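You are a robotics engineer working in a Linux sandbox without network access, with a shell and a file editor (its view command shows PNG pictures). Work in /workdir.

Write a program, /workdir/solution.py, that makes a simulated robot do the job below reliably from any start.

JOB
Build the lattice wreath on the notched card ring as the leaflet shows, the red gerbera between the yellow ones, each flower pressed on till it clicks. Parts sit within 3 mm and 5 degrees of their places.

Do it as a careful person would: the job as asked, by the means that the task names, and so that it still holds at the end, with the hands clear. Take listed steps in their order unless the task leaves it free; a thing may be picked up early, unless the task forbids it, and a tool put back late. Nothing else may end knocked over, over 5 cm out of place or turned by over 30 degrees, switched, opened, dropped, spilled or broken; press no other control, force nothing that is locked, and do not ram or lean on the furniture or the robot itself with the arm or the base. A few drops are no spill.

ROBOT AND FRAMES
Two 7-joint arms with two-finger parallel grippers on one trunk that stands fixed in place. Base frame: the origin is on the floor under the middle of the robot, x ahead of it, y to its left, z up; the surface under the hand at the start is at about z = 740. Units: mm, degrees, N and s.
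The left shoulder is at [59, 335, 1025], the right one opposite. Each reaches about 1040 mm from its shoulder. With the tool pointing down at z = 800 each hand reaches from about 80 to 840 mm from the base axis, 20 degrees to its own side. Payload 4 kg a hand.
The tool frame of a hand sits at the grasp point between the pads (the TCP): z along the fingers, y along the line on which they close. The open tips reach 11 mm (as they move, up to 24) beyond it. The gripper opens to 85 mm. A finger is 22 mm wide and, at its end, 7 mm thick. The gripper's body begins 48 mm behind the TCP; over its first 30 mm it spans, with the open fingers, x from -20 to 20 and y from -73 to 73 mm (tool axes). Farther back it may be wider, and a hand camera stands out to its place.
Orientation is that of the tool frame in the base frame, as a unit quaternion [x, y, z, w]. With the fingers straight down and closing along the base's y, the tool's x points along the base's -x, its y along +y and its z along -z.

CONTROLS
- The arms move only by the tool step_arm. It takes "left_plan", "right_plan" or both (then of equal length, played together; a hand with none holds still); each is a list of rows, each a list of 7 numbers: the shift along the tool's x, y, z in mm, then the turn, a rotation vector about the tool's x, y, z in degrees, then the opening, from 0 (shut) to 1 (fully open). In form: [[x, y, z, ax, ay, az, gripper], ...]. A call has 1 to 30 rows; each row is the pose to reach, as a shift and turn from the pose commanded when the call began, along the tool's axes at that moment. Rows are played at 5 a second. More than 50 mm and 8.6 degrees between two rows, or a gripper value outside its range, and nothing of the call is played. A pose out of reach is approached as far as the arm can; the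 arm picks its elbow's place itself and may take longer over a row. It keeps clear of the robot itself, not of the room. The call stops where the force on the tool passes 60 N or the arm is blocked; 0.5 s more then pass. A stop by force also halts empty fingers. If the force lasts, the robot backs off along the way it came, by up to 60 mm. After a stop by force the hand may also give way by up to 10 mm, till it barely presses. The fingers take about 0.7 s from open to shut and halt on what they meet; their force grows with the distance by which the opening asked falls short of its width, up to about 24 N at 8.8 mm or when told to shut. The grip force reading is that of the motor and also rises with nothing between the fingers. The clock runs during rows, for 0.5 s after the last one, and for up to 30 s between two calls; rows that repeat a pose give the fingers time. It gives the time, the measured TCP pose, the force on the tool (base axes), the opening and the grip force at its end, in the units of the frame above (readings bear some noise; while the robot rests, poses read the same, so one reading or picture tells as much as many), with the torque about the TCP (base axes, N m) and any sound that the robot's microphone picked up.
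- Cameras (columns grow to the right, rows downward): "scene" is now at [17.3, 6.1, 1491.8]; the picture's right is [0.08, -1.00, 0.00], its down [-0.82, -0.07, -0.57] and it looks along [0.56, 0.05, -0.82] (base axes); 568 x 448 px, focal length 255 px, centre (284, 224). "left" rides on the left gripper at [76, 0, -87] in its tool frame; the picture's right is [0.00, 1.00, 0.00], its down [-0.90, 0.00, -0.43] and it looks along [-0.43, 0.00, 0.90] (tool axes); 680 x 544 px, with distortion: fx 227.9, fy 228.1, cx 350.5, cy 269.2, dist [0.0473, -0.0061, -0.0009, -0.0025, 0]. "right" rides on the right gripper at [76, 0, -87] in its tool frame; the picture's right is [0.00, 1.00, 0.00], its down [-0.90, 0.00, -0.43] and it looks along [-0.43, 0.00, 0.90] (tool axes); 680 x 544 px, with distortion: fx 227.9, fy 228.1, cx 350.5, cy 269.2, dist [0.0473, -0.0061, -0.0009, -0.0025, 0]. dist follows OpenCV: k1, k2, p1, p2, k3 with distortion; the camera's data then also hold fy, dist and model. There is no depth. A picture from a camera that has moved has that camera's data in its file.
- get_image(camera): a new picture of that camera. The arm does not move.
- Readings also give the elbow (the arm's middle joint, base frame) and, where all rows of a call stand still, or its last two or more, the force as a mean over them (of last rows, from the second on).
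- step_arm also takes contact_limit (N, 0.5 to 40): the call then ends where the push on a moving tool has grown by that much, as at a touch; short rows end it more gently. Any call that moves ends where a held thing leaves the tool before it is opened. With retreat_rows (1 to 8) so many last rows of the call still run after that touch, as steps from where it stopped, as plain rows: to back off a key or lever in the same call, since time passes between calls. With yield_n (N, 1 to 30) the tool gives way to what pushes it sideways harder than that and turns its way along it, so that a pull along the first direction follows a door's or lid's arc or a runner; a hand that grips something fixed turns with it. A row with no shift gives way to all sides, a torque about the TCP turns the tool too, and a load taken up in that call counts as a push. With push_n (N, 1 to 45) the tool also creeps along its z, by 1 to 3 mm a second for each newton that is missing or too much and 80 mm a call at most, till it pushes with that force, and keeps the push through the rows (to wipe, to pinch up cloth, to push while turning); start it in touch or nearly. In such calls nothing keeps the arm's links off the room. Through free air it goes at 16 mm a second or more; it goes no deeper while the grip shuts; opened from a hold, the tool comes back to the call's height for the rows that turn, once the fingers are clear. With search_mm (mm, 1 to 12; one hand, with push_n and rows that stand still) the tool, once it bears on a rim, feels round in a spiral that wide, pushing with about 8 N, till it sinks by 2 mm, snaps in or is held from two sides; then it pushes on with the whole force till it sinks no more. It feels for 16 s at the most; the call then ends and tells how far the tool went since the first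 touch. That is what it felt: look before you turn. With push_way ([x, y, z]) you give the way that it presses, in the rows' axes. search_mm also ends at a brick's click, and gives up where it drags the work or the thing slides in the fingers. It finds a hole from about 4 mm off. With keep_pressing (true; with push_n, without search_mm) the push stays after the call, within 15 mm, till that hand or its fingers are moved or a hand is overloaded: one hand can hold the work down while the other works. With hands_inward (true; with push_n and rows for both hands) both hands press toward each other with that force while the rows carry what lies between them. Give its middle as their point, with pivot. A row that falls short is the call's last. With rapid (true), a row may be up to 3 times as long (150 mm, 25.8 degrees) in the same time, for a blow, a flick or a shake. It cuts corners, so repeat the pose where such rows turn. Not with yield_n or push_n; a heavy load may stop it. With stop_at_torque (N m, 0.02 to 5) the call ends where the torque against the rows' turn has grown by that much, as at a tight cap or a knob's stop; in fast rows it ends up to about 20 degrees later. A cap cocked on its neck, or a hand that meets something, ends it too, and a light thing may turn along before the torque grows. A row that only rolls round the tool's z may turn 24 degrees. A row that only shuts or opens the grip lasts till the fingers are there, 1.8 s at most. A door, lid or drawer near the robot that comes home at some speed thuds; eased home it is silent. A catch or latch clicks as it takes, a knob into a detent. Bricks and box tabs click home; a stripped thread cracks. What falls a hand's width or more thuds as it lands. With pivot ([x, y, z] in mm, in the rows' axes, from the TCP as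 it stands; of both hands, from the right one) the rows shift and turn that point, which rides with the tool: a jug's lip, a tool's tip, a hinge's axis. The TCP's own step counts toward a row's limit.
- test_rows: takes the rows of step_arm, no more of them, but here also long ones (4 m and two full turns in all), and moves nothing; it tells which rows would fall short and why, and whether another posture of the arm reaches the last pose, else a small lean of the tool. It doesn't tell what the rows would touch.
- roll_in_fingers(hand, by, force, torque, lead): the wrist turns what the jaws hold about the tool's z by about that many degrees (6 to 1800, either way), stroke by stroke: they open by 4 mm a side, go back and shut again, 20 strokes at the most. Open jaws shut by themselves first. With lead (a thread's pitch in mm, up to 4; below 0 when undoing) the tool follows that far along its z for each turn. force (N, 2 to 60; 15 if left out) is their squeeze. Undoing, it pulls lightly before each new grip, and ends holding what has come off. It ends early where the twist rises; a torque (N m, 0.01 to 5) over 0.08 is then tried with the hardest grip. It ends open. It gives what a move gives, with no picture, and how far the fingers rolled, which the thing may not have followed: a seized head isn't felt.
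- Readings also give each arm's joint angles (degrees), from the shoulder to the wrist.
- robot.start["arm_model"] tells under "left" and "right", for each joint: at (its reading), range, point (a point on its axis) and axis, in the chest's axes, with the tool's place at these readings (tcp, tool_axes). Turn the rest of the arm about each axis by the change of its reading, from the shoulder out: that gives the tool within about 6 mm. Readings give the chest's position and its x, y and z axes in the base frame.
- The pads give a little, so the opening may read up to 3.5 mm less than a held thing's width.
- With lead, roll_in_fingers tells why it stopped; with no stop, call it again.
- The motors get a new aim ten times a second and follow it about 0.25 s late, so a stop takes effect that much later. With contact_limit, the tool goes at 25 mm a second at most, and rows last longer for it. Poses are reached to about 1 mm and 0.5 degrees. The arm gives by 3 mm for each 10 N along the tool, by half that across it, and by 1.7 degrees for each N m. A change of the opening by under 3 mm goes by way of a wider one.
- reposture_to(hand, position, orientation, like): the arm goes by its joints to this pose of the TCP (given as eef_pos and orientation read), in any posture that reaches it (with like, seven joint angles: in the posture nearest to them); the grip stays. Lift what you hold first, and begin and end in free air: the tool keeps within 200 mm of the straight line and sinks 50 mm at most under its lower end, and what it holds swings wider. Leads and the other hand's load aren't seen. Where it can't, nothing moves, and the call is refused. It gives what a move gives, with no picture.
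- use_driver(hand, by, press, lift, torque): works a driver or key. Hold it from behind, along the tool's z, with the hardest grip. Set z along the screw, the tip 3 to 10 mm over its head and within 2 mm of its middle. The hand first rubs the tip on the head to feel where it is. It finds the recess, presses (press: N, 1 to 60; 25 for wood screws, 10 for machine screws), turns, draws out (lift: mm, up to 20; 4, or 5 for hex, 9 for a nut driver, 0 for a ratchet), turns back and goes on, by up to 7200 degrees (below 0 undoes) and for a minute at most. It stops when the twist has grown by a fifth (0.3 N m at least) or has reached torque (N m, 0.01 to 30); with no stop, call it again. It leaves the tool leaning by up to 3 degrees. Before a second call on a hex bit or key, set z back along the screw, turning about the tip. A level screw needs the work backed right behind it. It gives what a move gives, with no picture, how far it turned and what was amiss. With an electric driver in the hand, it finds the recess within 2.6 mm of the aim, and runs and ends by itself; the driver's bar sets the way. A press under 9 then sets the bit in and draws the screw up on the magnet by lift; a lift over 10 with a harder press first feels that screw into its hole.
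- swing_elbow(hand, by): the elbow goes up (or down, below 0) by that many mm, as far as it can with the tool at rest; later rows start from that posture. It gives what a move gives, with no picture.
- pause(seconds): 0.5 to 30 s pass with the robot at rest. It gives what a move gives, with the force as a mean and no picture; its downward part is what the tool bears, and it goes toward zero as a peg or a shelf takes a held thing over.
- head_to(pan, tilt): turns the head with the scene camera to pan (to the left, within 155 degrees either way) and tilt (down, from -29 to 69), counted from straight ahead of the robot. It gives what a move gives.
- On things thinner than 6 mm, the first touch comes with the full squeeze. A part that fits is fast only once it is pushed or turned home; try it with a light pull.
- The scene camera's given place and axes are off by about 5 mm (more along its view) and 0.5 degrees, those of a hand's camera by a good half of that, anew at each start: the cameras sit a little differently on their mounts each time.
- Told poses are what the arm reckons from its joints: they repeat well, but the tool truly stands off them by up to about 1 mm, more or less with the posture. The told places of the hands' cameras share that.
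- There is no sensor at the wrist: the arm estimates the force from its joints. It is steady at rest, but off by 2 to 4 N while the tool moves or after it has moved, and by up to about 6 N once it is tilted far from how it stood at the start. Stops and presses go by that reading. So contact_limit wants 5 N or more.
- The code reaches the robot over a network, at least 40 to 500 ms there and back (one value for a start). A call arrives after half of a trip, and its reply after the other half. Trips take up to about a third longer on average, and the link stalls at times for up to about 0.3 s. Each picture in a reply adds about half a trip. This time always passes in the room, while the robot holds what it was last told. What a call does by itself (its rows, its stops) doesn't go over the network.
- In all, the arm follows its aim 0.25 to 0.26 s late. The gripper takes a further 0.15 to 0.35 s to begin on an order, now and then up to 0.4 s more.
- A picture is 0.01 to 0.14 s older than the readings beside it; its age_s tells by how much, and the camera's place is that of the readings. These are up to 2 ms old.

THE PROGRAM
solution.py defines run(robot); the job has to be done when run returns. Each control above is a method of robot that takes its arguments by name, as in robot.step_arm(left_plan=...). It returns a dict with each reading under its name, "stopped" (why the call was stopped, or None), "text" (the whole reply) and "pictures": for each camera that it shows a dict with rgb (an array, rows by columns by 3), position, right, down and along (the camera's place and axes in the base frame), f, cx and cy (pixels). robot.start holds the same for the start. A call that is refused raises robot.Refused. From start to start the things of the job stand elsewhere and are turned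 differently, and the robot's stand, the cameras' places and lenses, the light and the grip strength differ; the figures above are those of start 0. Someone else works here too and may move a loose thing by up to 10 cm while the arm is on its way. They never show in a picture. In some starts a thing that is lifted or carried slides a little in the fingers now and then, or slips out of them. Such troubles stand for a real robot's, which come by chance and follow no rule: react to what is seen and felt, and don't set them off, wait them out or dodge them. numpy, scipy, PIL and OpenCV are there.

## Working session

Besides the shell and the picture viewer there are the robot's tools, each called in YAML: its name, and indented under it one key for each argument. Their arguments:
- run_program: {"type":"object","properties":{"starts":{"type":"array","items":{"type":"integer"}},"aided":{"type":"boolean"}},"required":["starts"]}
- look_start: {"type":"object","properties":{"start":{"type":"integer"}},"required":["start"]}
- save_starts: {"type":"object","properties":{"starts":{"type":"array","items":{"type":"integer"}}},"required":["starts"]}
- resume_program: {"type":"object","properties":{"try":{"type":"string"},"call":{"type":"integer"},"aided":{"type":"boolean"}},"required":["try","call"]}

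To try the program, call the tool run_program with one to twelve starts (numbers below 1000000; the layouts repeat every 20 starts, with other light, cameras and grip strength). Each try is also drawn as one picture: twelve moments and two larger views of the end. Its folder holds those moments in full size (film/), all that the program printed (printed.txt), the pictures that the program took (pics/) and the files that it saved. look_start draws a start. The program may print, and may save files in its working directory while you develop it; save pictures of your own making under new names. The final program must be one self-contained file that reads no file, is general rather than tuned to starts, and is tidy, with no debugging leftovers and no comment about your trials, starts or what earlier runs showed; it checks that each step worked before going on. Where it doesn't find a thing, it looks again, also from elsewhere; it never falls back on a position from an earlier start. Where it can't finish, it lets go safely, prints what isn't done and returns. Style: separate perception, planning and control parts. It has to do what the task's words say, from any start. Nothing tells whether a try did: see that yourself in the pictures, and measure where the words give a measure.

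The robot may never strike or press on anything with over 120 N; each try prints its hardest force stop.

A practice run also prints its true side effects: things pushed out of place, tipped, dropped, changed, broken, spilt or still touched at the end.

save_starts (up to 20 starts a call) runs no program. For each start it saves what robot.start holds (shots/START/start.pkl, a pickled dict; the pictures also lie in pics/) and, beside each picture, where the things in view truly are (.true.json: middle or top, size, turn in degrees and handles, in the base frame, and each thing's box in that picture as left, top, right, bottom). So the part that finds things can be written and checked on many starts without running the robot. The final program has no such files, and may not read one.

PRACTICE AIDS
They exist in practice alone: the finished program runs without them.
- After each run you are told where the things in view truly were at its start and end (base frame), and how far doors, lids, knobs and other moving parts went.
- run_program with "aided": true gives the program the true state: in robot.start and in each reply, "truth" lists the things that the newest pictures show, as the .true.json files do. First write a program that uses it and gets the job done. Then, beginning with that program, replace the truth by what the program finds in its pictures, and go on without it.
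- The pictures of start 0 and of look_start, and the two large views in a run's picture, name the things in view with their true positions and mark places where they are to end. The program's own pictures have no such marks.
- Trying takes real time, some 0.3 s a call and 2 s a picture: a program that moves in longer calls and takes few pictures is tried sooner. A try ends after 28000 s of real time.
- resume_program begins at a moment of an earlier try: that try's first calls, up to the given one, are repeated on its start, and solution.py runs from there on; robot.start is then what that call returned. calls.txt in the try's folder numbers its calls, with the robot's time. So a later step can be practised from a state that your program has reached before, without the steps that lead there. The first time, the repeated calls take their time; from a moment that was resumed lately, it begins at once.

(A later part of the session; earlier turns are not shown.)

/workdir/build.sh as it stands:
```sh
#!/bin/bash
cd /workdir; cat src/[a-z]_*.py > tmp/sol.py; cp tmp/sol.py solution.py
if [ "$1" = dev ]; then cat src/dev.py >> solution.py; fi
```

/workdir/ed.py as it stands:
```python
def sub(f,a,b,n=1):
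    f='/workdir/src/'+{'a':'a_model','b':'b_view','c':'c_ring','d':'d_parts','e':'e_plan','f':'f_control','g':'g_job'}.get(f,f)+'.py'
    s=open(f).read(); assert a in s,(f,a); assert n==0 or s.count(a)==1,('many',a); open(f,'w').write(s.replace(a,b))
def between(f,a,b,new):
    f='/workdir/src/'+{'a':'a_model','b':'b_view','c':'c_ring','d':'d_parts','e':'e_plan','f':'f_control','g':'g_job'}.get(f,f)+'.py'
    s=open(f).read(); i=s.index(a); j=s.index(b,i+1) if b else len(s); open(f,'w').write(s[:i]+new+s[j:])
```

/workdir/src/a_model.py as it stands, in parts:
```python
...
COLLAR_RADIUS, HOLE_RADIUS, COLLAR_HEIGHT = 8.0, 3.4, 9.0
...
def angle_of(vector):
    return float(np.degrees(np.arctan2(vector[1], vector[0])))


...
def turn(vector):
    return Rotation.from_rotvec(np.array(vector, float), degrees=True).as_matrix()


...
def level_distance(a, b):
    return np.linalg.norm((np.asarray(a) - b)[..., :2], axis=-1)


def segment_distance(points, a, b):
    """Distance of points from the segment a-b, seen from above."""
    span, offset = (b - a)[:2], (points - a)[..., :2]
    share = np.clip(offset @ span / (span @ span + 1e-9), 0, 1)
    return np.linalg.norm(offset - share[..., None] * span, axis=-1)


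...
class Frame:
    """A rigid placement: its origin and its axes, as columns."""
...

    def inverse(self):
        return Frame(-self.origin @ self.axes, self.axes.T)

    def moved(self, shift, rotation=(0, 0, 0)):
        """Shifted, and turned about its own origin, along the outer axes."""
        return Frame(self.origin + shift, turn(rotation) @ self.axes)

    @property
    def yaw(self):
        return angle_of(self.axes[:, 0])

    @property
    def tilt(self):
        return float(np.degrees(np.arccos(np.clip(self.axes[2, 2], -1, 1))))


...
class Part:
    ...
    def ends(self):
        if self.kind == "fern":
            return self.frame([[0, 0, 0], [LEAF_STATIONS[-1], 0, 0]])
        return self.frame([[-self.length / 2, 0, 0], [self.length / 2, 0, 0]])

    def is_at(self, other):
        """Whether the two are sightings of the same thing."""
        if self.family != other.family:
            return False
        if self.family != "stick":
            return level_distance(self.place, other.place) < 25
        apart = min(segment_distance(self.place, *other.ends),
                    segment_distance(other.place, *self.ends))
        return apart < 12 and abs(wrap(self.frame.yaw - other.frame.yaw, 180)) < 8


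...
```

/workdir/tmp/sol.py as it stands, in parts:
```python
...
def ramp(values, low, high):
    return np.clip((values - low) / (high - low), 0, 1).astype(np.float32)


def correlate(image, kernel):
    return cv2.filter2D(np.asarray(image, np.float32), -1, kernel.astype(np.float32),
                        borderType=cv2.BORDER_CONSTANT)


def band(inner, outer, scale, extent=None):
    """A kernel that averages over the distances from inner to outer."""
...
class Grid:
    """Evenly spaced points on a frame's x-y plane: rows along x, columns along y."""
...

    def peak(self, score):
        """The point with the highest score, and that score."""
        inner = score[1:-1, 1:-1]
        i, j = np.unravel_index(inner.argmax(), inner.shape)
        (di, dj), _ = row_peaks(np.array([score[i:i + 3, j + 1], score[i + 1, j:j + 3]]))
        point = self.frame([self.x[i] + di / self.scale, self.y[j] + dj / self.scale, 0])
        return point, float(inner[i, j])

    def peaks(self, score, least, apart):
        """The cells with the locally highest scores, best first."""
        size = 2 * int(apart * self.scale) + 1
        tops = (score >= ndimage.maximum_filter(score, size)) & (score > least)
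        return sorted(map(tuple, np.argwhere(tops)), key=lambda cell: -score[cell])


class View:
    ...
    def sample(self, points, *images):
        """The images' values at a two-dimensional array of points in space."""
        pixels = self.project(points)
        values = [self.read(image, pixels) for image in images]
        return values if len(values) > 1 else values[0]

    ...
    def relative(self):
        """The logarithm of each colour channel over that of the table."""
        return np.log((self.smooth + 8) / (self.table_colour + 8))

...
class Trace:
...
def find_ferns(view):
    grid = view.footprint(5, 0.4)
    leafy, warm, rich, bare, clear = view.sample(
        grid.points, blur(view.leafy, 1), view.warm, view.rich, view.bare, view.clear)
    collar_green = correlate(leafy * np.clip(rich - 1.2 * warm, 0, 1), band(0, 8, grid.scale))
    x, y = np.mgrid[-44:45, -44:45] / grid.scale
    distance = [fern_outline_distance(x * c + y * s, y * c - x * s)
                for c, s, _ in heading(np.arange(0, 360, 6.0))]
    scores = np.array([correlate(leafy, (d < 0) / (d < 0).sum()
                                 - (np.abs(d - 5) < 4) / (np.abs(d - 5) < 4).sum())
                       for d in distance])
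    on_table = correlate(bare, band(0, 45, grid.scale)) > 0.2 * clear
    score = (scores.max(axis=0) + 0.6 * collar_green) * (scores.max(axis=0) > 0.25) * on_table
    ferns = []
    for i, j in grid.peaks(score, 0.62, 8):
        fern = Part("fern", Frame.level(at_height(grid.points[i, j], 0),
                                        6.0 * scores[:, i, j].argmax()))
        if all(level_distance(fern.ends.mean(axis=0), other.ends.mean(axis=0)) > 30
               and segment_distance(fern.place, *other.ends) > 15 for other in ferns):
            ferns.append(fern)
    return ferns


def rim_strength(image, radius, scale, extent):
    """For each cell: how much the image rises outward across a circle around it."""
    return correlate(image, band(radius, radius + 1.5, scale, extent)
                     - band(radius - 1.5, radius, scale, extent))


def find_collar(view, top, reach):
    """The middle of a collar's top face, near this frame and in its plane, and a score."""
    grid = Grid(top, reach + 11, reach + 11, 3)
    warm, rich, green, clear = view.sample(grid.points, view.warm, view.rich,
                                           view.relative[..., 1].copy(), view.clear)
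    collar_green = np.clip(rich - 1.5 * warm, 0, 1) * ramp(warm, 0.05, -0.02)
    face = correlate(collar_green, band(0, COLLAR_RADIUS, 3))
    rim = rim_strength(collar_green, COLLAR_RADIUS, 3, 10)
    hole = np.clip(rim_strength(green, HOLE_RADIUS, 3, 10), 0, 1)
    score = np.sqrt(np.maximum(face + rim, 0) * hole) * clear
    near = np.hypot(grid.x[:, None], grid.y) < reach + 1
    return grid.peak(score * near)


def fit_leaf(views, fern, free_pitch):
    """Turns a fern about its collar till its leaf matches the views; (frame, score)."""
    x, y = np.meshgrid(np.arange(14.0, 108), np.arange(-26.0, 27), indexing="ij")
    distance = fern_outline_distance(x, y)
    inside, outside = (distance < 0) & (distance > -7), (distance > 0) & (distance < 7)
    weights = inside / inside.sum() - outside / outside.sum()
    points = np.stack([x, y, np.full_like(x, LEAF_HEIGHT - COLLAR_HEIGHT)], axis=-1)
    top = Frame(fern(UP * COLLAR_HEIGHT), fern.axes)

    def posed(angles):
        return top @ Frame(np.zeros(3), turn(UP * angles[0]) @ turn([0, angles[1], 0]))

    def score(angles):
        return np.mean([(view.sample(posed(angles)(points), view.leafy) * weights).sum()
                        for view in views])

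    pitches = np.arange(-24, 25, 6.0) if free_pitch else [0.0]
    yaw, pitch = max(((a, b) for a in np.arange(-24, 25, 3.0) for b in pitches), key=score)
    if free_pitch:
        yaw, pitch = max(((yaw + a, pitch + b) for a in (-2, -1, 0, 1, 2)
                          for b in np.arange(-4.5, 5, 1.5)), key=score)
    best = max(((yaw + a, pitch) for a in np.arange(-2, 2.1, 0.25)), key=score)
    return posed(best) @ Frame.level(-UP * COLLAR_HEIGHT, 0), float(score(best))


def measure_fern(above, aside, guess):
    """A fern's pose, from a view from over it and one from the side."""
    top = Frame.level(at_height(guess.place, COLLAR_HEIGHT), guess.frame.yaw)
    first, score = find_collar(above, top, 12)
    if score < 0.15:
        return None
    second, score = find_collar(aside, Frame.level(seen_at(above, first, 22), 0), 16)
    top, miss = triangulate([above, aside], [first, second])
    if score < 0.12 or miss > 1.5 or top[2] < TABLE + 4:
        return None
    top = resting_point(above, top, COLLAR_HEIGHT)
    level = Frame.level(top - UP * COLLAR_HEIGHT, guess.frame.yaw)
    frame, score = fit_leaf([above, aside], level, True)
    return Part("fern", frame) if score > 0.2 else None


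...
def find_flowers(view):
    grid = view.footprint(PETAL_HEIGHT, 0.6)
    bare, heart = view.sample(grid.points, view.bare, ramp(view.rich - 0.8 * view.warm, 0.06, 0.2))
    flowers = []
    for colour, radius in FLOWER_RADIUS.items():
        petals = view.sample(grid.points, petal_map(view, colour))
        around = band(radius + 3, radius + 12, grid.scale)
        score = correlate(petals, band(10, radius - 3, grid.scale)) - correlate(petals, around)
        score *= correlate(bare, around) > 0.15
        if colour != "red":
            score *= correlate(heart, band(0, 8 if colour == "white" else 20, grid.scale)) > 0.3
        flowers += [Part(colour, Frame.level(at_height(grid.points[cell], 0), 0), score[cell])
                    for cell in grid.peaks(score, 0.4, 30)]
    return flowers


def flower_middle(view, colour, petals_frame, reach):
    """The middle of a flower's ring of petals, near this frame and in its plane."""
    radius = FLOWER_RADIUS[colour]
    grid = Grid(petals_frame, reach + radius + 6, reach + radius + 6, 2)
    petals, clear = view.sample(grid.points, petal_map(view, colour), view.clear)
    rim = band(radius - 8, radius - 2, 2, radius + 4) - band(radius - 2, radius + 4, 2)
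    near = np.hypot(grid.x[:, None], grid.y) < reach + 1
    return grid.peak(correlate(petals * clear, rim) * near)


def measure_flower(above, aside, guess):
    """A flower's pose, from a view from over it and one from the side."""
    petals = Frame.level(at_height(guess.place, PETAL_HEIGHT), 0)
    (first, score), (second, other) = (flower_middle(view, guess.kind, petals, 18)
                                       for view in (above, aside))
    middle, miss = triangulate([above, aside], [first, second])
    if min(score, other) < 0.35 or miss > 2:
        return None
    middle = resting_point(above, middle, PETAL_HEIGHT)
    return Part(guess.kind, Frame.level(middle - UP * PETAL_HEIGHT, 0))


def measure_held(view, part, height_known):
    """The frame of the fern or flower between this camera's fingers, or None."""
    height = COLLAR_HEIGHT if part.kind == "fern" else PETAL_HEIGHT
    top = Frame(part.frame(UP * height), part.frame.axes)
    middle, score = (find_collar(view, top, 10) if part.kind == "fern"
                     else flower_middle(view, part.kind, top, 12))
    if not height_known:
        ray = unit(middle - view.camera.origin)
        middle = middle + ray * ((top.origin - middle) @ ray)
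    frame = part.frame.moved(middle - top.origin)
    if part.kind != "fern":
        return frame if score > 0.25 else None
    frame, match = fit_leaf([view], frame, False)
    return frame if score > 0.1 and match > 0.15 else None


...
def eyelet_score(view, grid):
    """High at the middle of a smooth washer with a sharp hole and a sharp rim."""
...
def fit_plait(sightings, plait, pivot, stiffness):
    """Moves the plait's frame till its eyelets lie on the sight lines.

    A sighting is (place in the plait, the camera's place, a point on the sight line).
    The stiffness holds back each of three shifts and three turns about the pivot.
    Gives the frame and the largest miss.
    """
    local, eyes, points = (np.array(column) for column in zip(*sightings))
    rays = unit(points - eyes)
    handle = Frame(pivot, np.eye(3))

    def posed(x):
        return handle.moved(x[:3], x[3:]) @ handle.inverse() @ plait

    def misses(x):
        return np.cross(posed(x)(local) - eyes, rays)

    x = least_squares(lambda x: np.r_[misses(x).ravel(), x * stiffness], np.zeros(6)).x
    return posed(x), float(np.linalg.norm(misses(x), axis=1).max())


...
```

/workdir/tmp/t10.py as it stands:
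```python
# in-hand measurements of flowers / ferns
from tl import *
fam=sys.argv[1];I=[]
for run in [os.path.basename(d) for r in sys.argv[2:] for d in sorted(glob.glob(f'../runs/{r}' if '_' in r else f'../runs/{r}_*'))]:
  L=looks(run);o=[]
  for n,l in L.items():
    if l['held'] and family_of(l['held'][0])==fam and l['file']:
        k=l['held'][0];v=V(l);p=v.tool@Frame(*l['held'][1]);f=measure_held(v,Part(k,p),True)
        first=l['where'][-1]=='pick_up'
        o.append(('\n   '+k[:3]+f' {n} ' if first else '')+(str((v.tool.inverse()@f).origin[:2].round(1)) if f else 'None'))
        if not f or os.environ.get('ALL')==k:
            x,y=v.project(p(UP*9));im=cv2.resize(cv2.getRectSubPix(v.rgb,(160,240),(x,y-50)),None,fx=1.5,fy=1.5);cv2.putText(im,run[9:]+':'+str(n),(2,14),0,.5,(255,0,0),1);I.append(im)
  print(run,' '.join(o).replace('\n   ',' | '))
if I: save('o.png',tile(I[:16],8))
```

View /workdir/tmp/o.png

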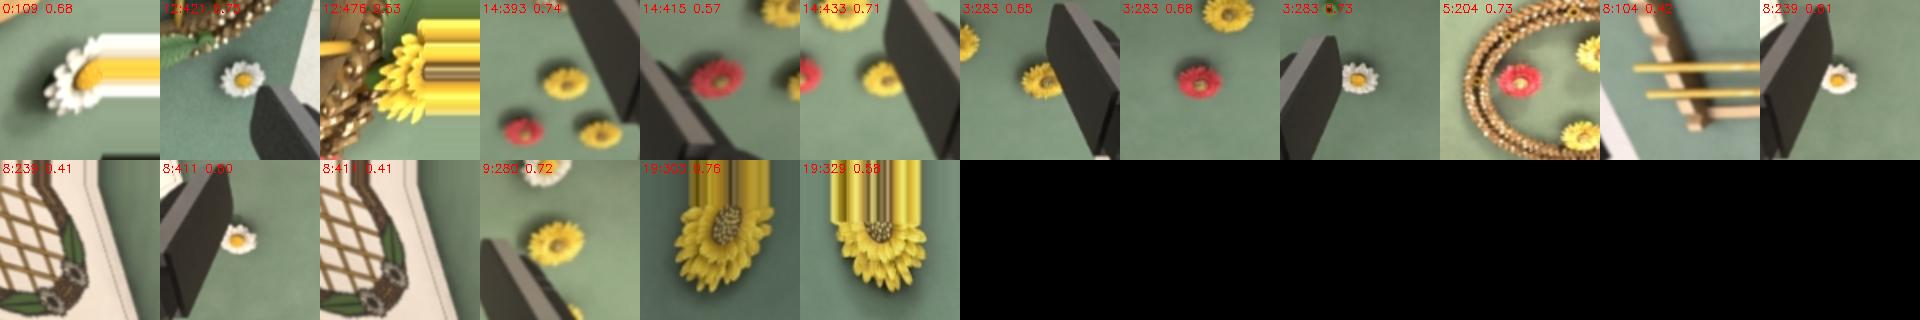

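```bash
cd /workdir && python3 - <<'E'
import sys; sys.path.insert(0,'/workdir')
from ed import *
sub('d',''', 0), score[cell])
                    for cell in grid.peaks(score, 0.4, 30)]''',''', 0))
                    for cell in grid.peaks(score, 0.53, 30)]''')
sub('d','6.0 * scores[:, i, j].argmax()))','6.0 * scores[:, i, j].argmax()), score[i, j])')
E
./build.sh dev; cd tmp; export OMP_NUM_THREADS=1; N=4 python3 t12.py fern 010 009_start19
```

```text
010_start0 10 views; good 17 [(0.83, 'f', 153), (0.99, 'f', 44), (1.07, 'f', 307), (1.08, 'f', 138)] bad 1 [(109, 'f', 0.69, 71)]
010_start12 24 views; good 10 [(1.03, 'f', 319), (1.05, 'f', 120), (1.12, 'f', 42), (1.13, 'f', 129)] bad 1 [(251, 'f', 0.86, 91)]
010_start14 24 views; good 25 [(0.82, 'f', 240), (0.93, 'f', 231), (0.95, 'f', 231), (0.95, 'f', 232)] bad 0 []
010_start2 12 views; good 14 [(0.99, 'f', 336), (1.0, 'f', 336), (1.11, 'f', 45), (1.14, 'f', 212)] bad 0 []
010_start3 4 views; good 7 [(1.12, 'f', 41), (1.13, 'f', 282), (1.14, 'f', 281), (1.19, 'f', 239)] bad 0 []
010_start5 10 views; good 14 [(0.9, 'f', 418), (0.98, 'f', 257), (0.99, 'f', 75), (0.99, 'f', 258)] bad 0 []
010_start8 23 views; good 34 [(0.84, 'f', 216), (0.85, 'f', 349), (0.86, 'f', 38), (0.88, 'f', 348)] bad 0 []
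010_start9 6 views; good 10 [(0.93, 'f', 263), (0.94, 'f', 188), (0.96, 'f', 262), (0.96, 'f', 262)] bad 1 [(280, 'f', 0.66, 95)]
009_start19 8 views; good 8 [(0.89, 'f', 338), (1.12, 'f', 288), (1.13, 'f', 260), (1.14, 'f', 33)] bad 0 []
```

View /workdir/tmp/o.png

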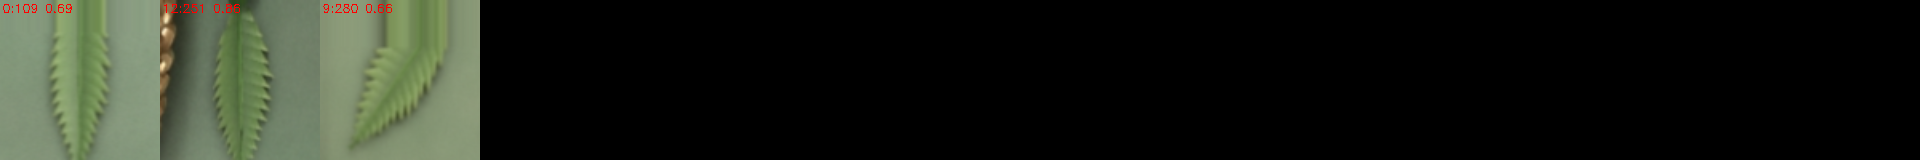

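```bash
cd /workdir && cp -r src src_010 && python3 - <<'E'
import sys; sys.path.insert(0,'/workdir')
from ed import *
# ---- model
sub('a','''    @property
    def yaw(self):
        return angle_of(self.axes[:, 0])
''','''    def turned_about(self, pivot, rotation):
        return Frame(pivot + turn(rotation) @ (self.origin - pivot), turn(rotation) @ self.axes)

    @property
    def yaw(self):
        return angle_of(self.axes[:, 0])
''')
sub('a','''    def is_at(self, other):''','''    @property
    def middle(self):
        return self.ends.mean(axis=0)

    def is_at(self, other):''')
sub('a','return level_distance(self.place, other.place) < 25','return level_distance(self.middle, other.middle) < 28')
# ---- ferns
sub('d','6.0 * scores[:, i, j].argmax()), score[i, j])','6.0 * scores[:, i, j].argmax()))')
sub('d','''        if all(level_distance(fern.ends.mean(axis=0), other.ends.mean(axis=0)) > 30
               and segment_distance(fern.place, *other.ends) > 15 for other in ferns):
            ferns.append(fern)
''','''        tip_in_sight = view.sample(fern.frame([[[105, 0, 5]]]), view.clear).all()
        if (tip_in_sight or score[i, j] > 0.95) and not any(
                fern.is_at(other) or segment_distance(fern.place, *other.ends) < 15
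                for other in ferns):
            ferns.append(fern)
''')
between('d','def rim_strength(','def fit_leaf(','''def rim_strength(image, radius, scale):
    """How much the image rises outward across each quarter of a circle round each cell."""
    kernel = band(radius, radius + 1.5, scale) - band(radius - 1.5, radius, scale, radius + 1.5)
    half = len(kernel) // 2
    x, y = np.mgrid[-half:half + 1, -half:half + 1]
    shares = [np.maximum(way, 0) ** 2 / np.maximum(x * x + y * y, 1) for way in (x, y, -x, -y)]
    return np.array([correlate(image, 4 * kernel * share) for share in shares])


def find_collar(view, top, reach):
    """The middle of a collar's top face, near this frame and in its plane, and a score."""
    grid = Grid(top, reach[0] + 11, reach[1] + 11, 3)
    warm, rich, green, clear = view.sample(grid.points, view.warm, view.rich,
                                           view.relative[..., 1].copy(), view.clear)
    collar_green = np.clip(rich - 1.5 * warm, 0, 1) * ramp(warm, 0.05, -0.02)
    face = correlate(collar_green, band(0, COLLAR_RADIUS, 3))
    rim = rim_strength(collar_green, COLLAR_RADIUS, 3).mean(axis=0)
    hole = np.maximum(*(rim_strength(image, HOLE_RADIUS, 3) for image in (green, collar_green)))
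    hole = np.clip(hole, 0, 1).prod(axis=0) ** 0.25
    return grid.peak(np.sqrt(np.maximum(face + rim, 0) * hole) * clear * grid.within(reach))


''')
sub('b','''    def peak(self, score):''','''    def within(self, reach):
        """The cells that are no farther from the middle than this, along x and along y."""
        return np.hypot(self.x[:, None] / (reach[0] + 1), self.y / (reach[1] + 1)) < 1

    def peak(self, score):''')
sub('d','find_collar(above, top, 12)','find_collar(above, top, (14, 14))')
sub('d','0), 16)\n','0), (20, 20))\n')
sub('d','''    grid = Grid(petals_frame, reach + radius + 6, reach + radius + 6, 2)''','''    grid = Grid(petals_frame, reach[0] + radius + 6, reach[1] + radius + 6, 2)''')
sub('d','''    near = np.hypot(grid.x[:, None], grid.y) < reach + 1
    return grid.peak(correlate(petals * clear, rim) * near)''','''    return grid.peak(correlate(petals * clear, rim) * grid.within(reach))''')
sub('d','guess.kind, petals, 18)','guess.kind, petals, (18, 18))')
sub('d','find_collar(view, top, 10)','find_collar(view, top, (10, 1))')
sub('d','part.kind, top, 12))','part.kind, top, (12, 1)))')
sub('d','''        near = np.hypot(grid.x[:, None], grid.y) < reach + 1
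        point, score = grid.peak(eyelet_score(view, grid) * near)''','''        point, score = grid.peak(eyelet_score(view, grid) * grid.within((reach, reach)))''')
sub('d','''    handle = Frame(pivot, np.eye(3))

    def posed(x):
        return handle.moved(x[:3], x[3:]) @ handle.inverse() @ plait
''','''
    def posed(x):
        return plait.turned_about(pivot, x[3:]).moved(x[:3])
''')
sub('d','''    if part.kind != "fern":
        return frame if score > 0.25 else None
    frame, match = fit_leaf([view], frame, False)
    return frame if score > 0.1 and match > 0.15 else None
''','''    if part.kind == "fern" and frame.axes[:, 0] @ view.tool.axes[:, 0] > 0:
        turned, match = fit_leaf([view], frame, False)
        frame = turned if match > 0.15 else frame
    return frame if score > (0.1 if part.kind == "fern" else 0.25) else None
''')
E
./build.sh dev; cd tmp; export OMP_NUM_THREADS=1; N=3 python3 t4.py fern 010; N=0 python3 t4.py flower 010;  python3 t10.py flower 010; python3 t10.py fern 010_start2 010_start12 010_start8 010_start14
```

```text
010_start0 good 5 [ 0.71 -0.13 -1.09  0.1 ] [0.62 0.61 0.82 0.2 ] bad 1
    273 None [601. 195.] -90 true [ -0. -96.] (90.0, 0)
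010_start12 good 9 [-0.33 -0.09 -0.78  0.08] [0.5  0.58 0.77 0.41] bad 1
    272 None [731. -21.] 96 true [-9. 88.] (-82.0, 0)
010_start14 good 6 [-0.05  0.21 -1.67  0.33] [0.81 0.37 0.81 0.4 ] bad 3
    334 e [-0.18 -2.04 -1.71] 0.8
    420 None [375. 288.] -162 true [-51. -29.] (17.0, 0)
    429 None [492. 205.] -90 true [ 20. -80.] (92.0, 0)
010_start2 good 10 [-0.65 -0.93 -0.01 -0.28] [0.43 0.78 1.21 0.36] bad 9
    273 e [-2.06  0.74 -2.84] -1.3
    309 e [-2.05 -0.22 -1.67] -0.8
    376 e [-0.16 -2.1  -1.72] 0.0
010_start3 good 5 [-0.03 -0.13 -0.76  0.15] [0.24 0.56 0.9  0.49] bad 0
010_start5 good 0 [] [] bad 0
010_start8 good 14 [ 0.21  0.39 -0.93  0.09] [0.14 0.12 0.33 0.32] bad 0
010_start9 good 5 [-0.29 -0.19 -1.71  0.25] [0.85 0.48 0.02 0.16] bad 1
    301 None [480. 111.] -84 true [ 28. -83.] (98.0, 0)
010_start0 good 5 [0.] [0.] bad 0
010_start12 good 5 [0.] [0.] bad 13
010_start14 good 7 [0.] [0.] bad 9
010_start2 good 0 [] [] bad 0
010_start3 good 5 [0.] [0.] bad 0
010_start5 good 0 [] [] bad 0
010_start8 good 0 [] [] bad 0
010_start9 good 5 [0.] [0.] bad 0
010_start0  | yel 358 [0.1 0.1] [-0.4  0.4]  | red 373 [ 0.2 -0.1] [ 0.  -0.1]  | yel 388 [0.1 0. ] [-0.3 -0.1]  | whi 404 [ 0.2 -0.2] [-0.3 -0.3]  | whi 420 [-0.2  0.2] [-0.3  0.2]
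010_start12  | yel 429 [ 0.4 -0.4] [-0.2  0.1]  | red 444 [-0.1 -0.1] [-0.1  0.3]  | yel 461 [ 0.  -0.3] [-0.  -0.3]  | whi 493 [-0.9 -0.2] [-1.2  0.1] [-0.5  0.1]  | whi 550 [-1.2  0.2] [-1.1  0.1]
010_start14  | yel 460 [-0.7 -0.2] [-1.7  0.2]  | red 475 [-0.3 -0.5] [-0.6 -0. ]  | yel 490 [-0.8 -0.4] [-1.5 -0.6]  | whi 531 [-0.8 -0.1] [-0.5 -0.2]  | whi 548 [ 0.6 -0.1]  | whi 576 [ 0.8 -0.1]  | whi 600 [ 0.9 -0.2]
010_start2 
010_start3  | yel 325 [ 1.2 -0.2] [ 0.7 -0.1]  | red 340 [ 0.8 -0.1] [0.8 0.1]  | yel 355 [ 0.7 -0.2] [ 0.6 -0.6]  | whi 371 [0.5 0.1] [0.6 0. ]  | whi 388 [ 0.9 -0.3] [ 0.7 -0.2]
010_start5 
010_start8 
010_start9  | yel 329 [ 1.2 -0.3] [0.5 0.2]  | red 344 [ 0.2 -0. ] [0.3 0.1]  | yel 359 [ 0.8 -0.1] [ 0.7 -0.6]  | whi 374 [-0.9 -0.1] [-0.8  0.3]  | whi 391 [-0.2 -0.1] [ 0.9 -0.6]
010_start2  | fer 259 [1.2 0. ] [1.1 0. ]  | fer 277 [ 2.5 -0. ] [11.4 -3.9] [4.9 0.5] [ 9.  -4.2] [ 7.3 -4.5]  | fer 313 [ 2.4 -0.1] [ 2.1 -0.1]  | fer 338 [-0.  -0.1]  | fer 358 [ 0.1 -0.2]  | fer 380 [-0.6 -0. ] [-0.5 -0.1]  | fer 423 [ 0.3 -0.2]  | fer 443 [ 0.1 -0.2]
010_start12  | fer 247 [-0.4 -0. ]  | fer 259 [ 0.2 -0. ] [ 0.  -0.1]  | fer 283 [-1.1  0. ] [-1.1  0.1]  | fer 301 [0.4 0.3] [0.4 0.2]  | fer 342 [ 0.2 -0.1]  | fer 356 [-0.2  0. ] [-0.3 -0. ]
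010_start8  | fer 321 [-0.9  0.5]
010_start14  | fer 122 [-1.2 -0.2]  | fer 338 [-1.2 -0. ] [-1.  -0.1]  | fer 360 [-0.4 -0. ] [-0.5 -0. ]  | fer 381 [-0.6  0. ] [-0.6  0.1]  | fer 442 [0.  0.1] [-0.1 -0.1]
```

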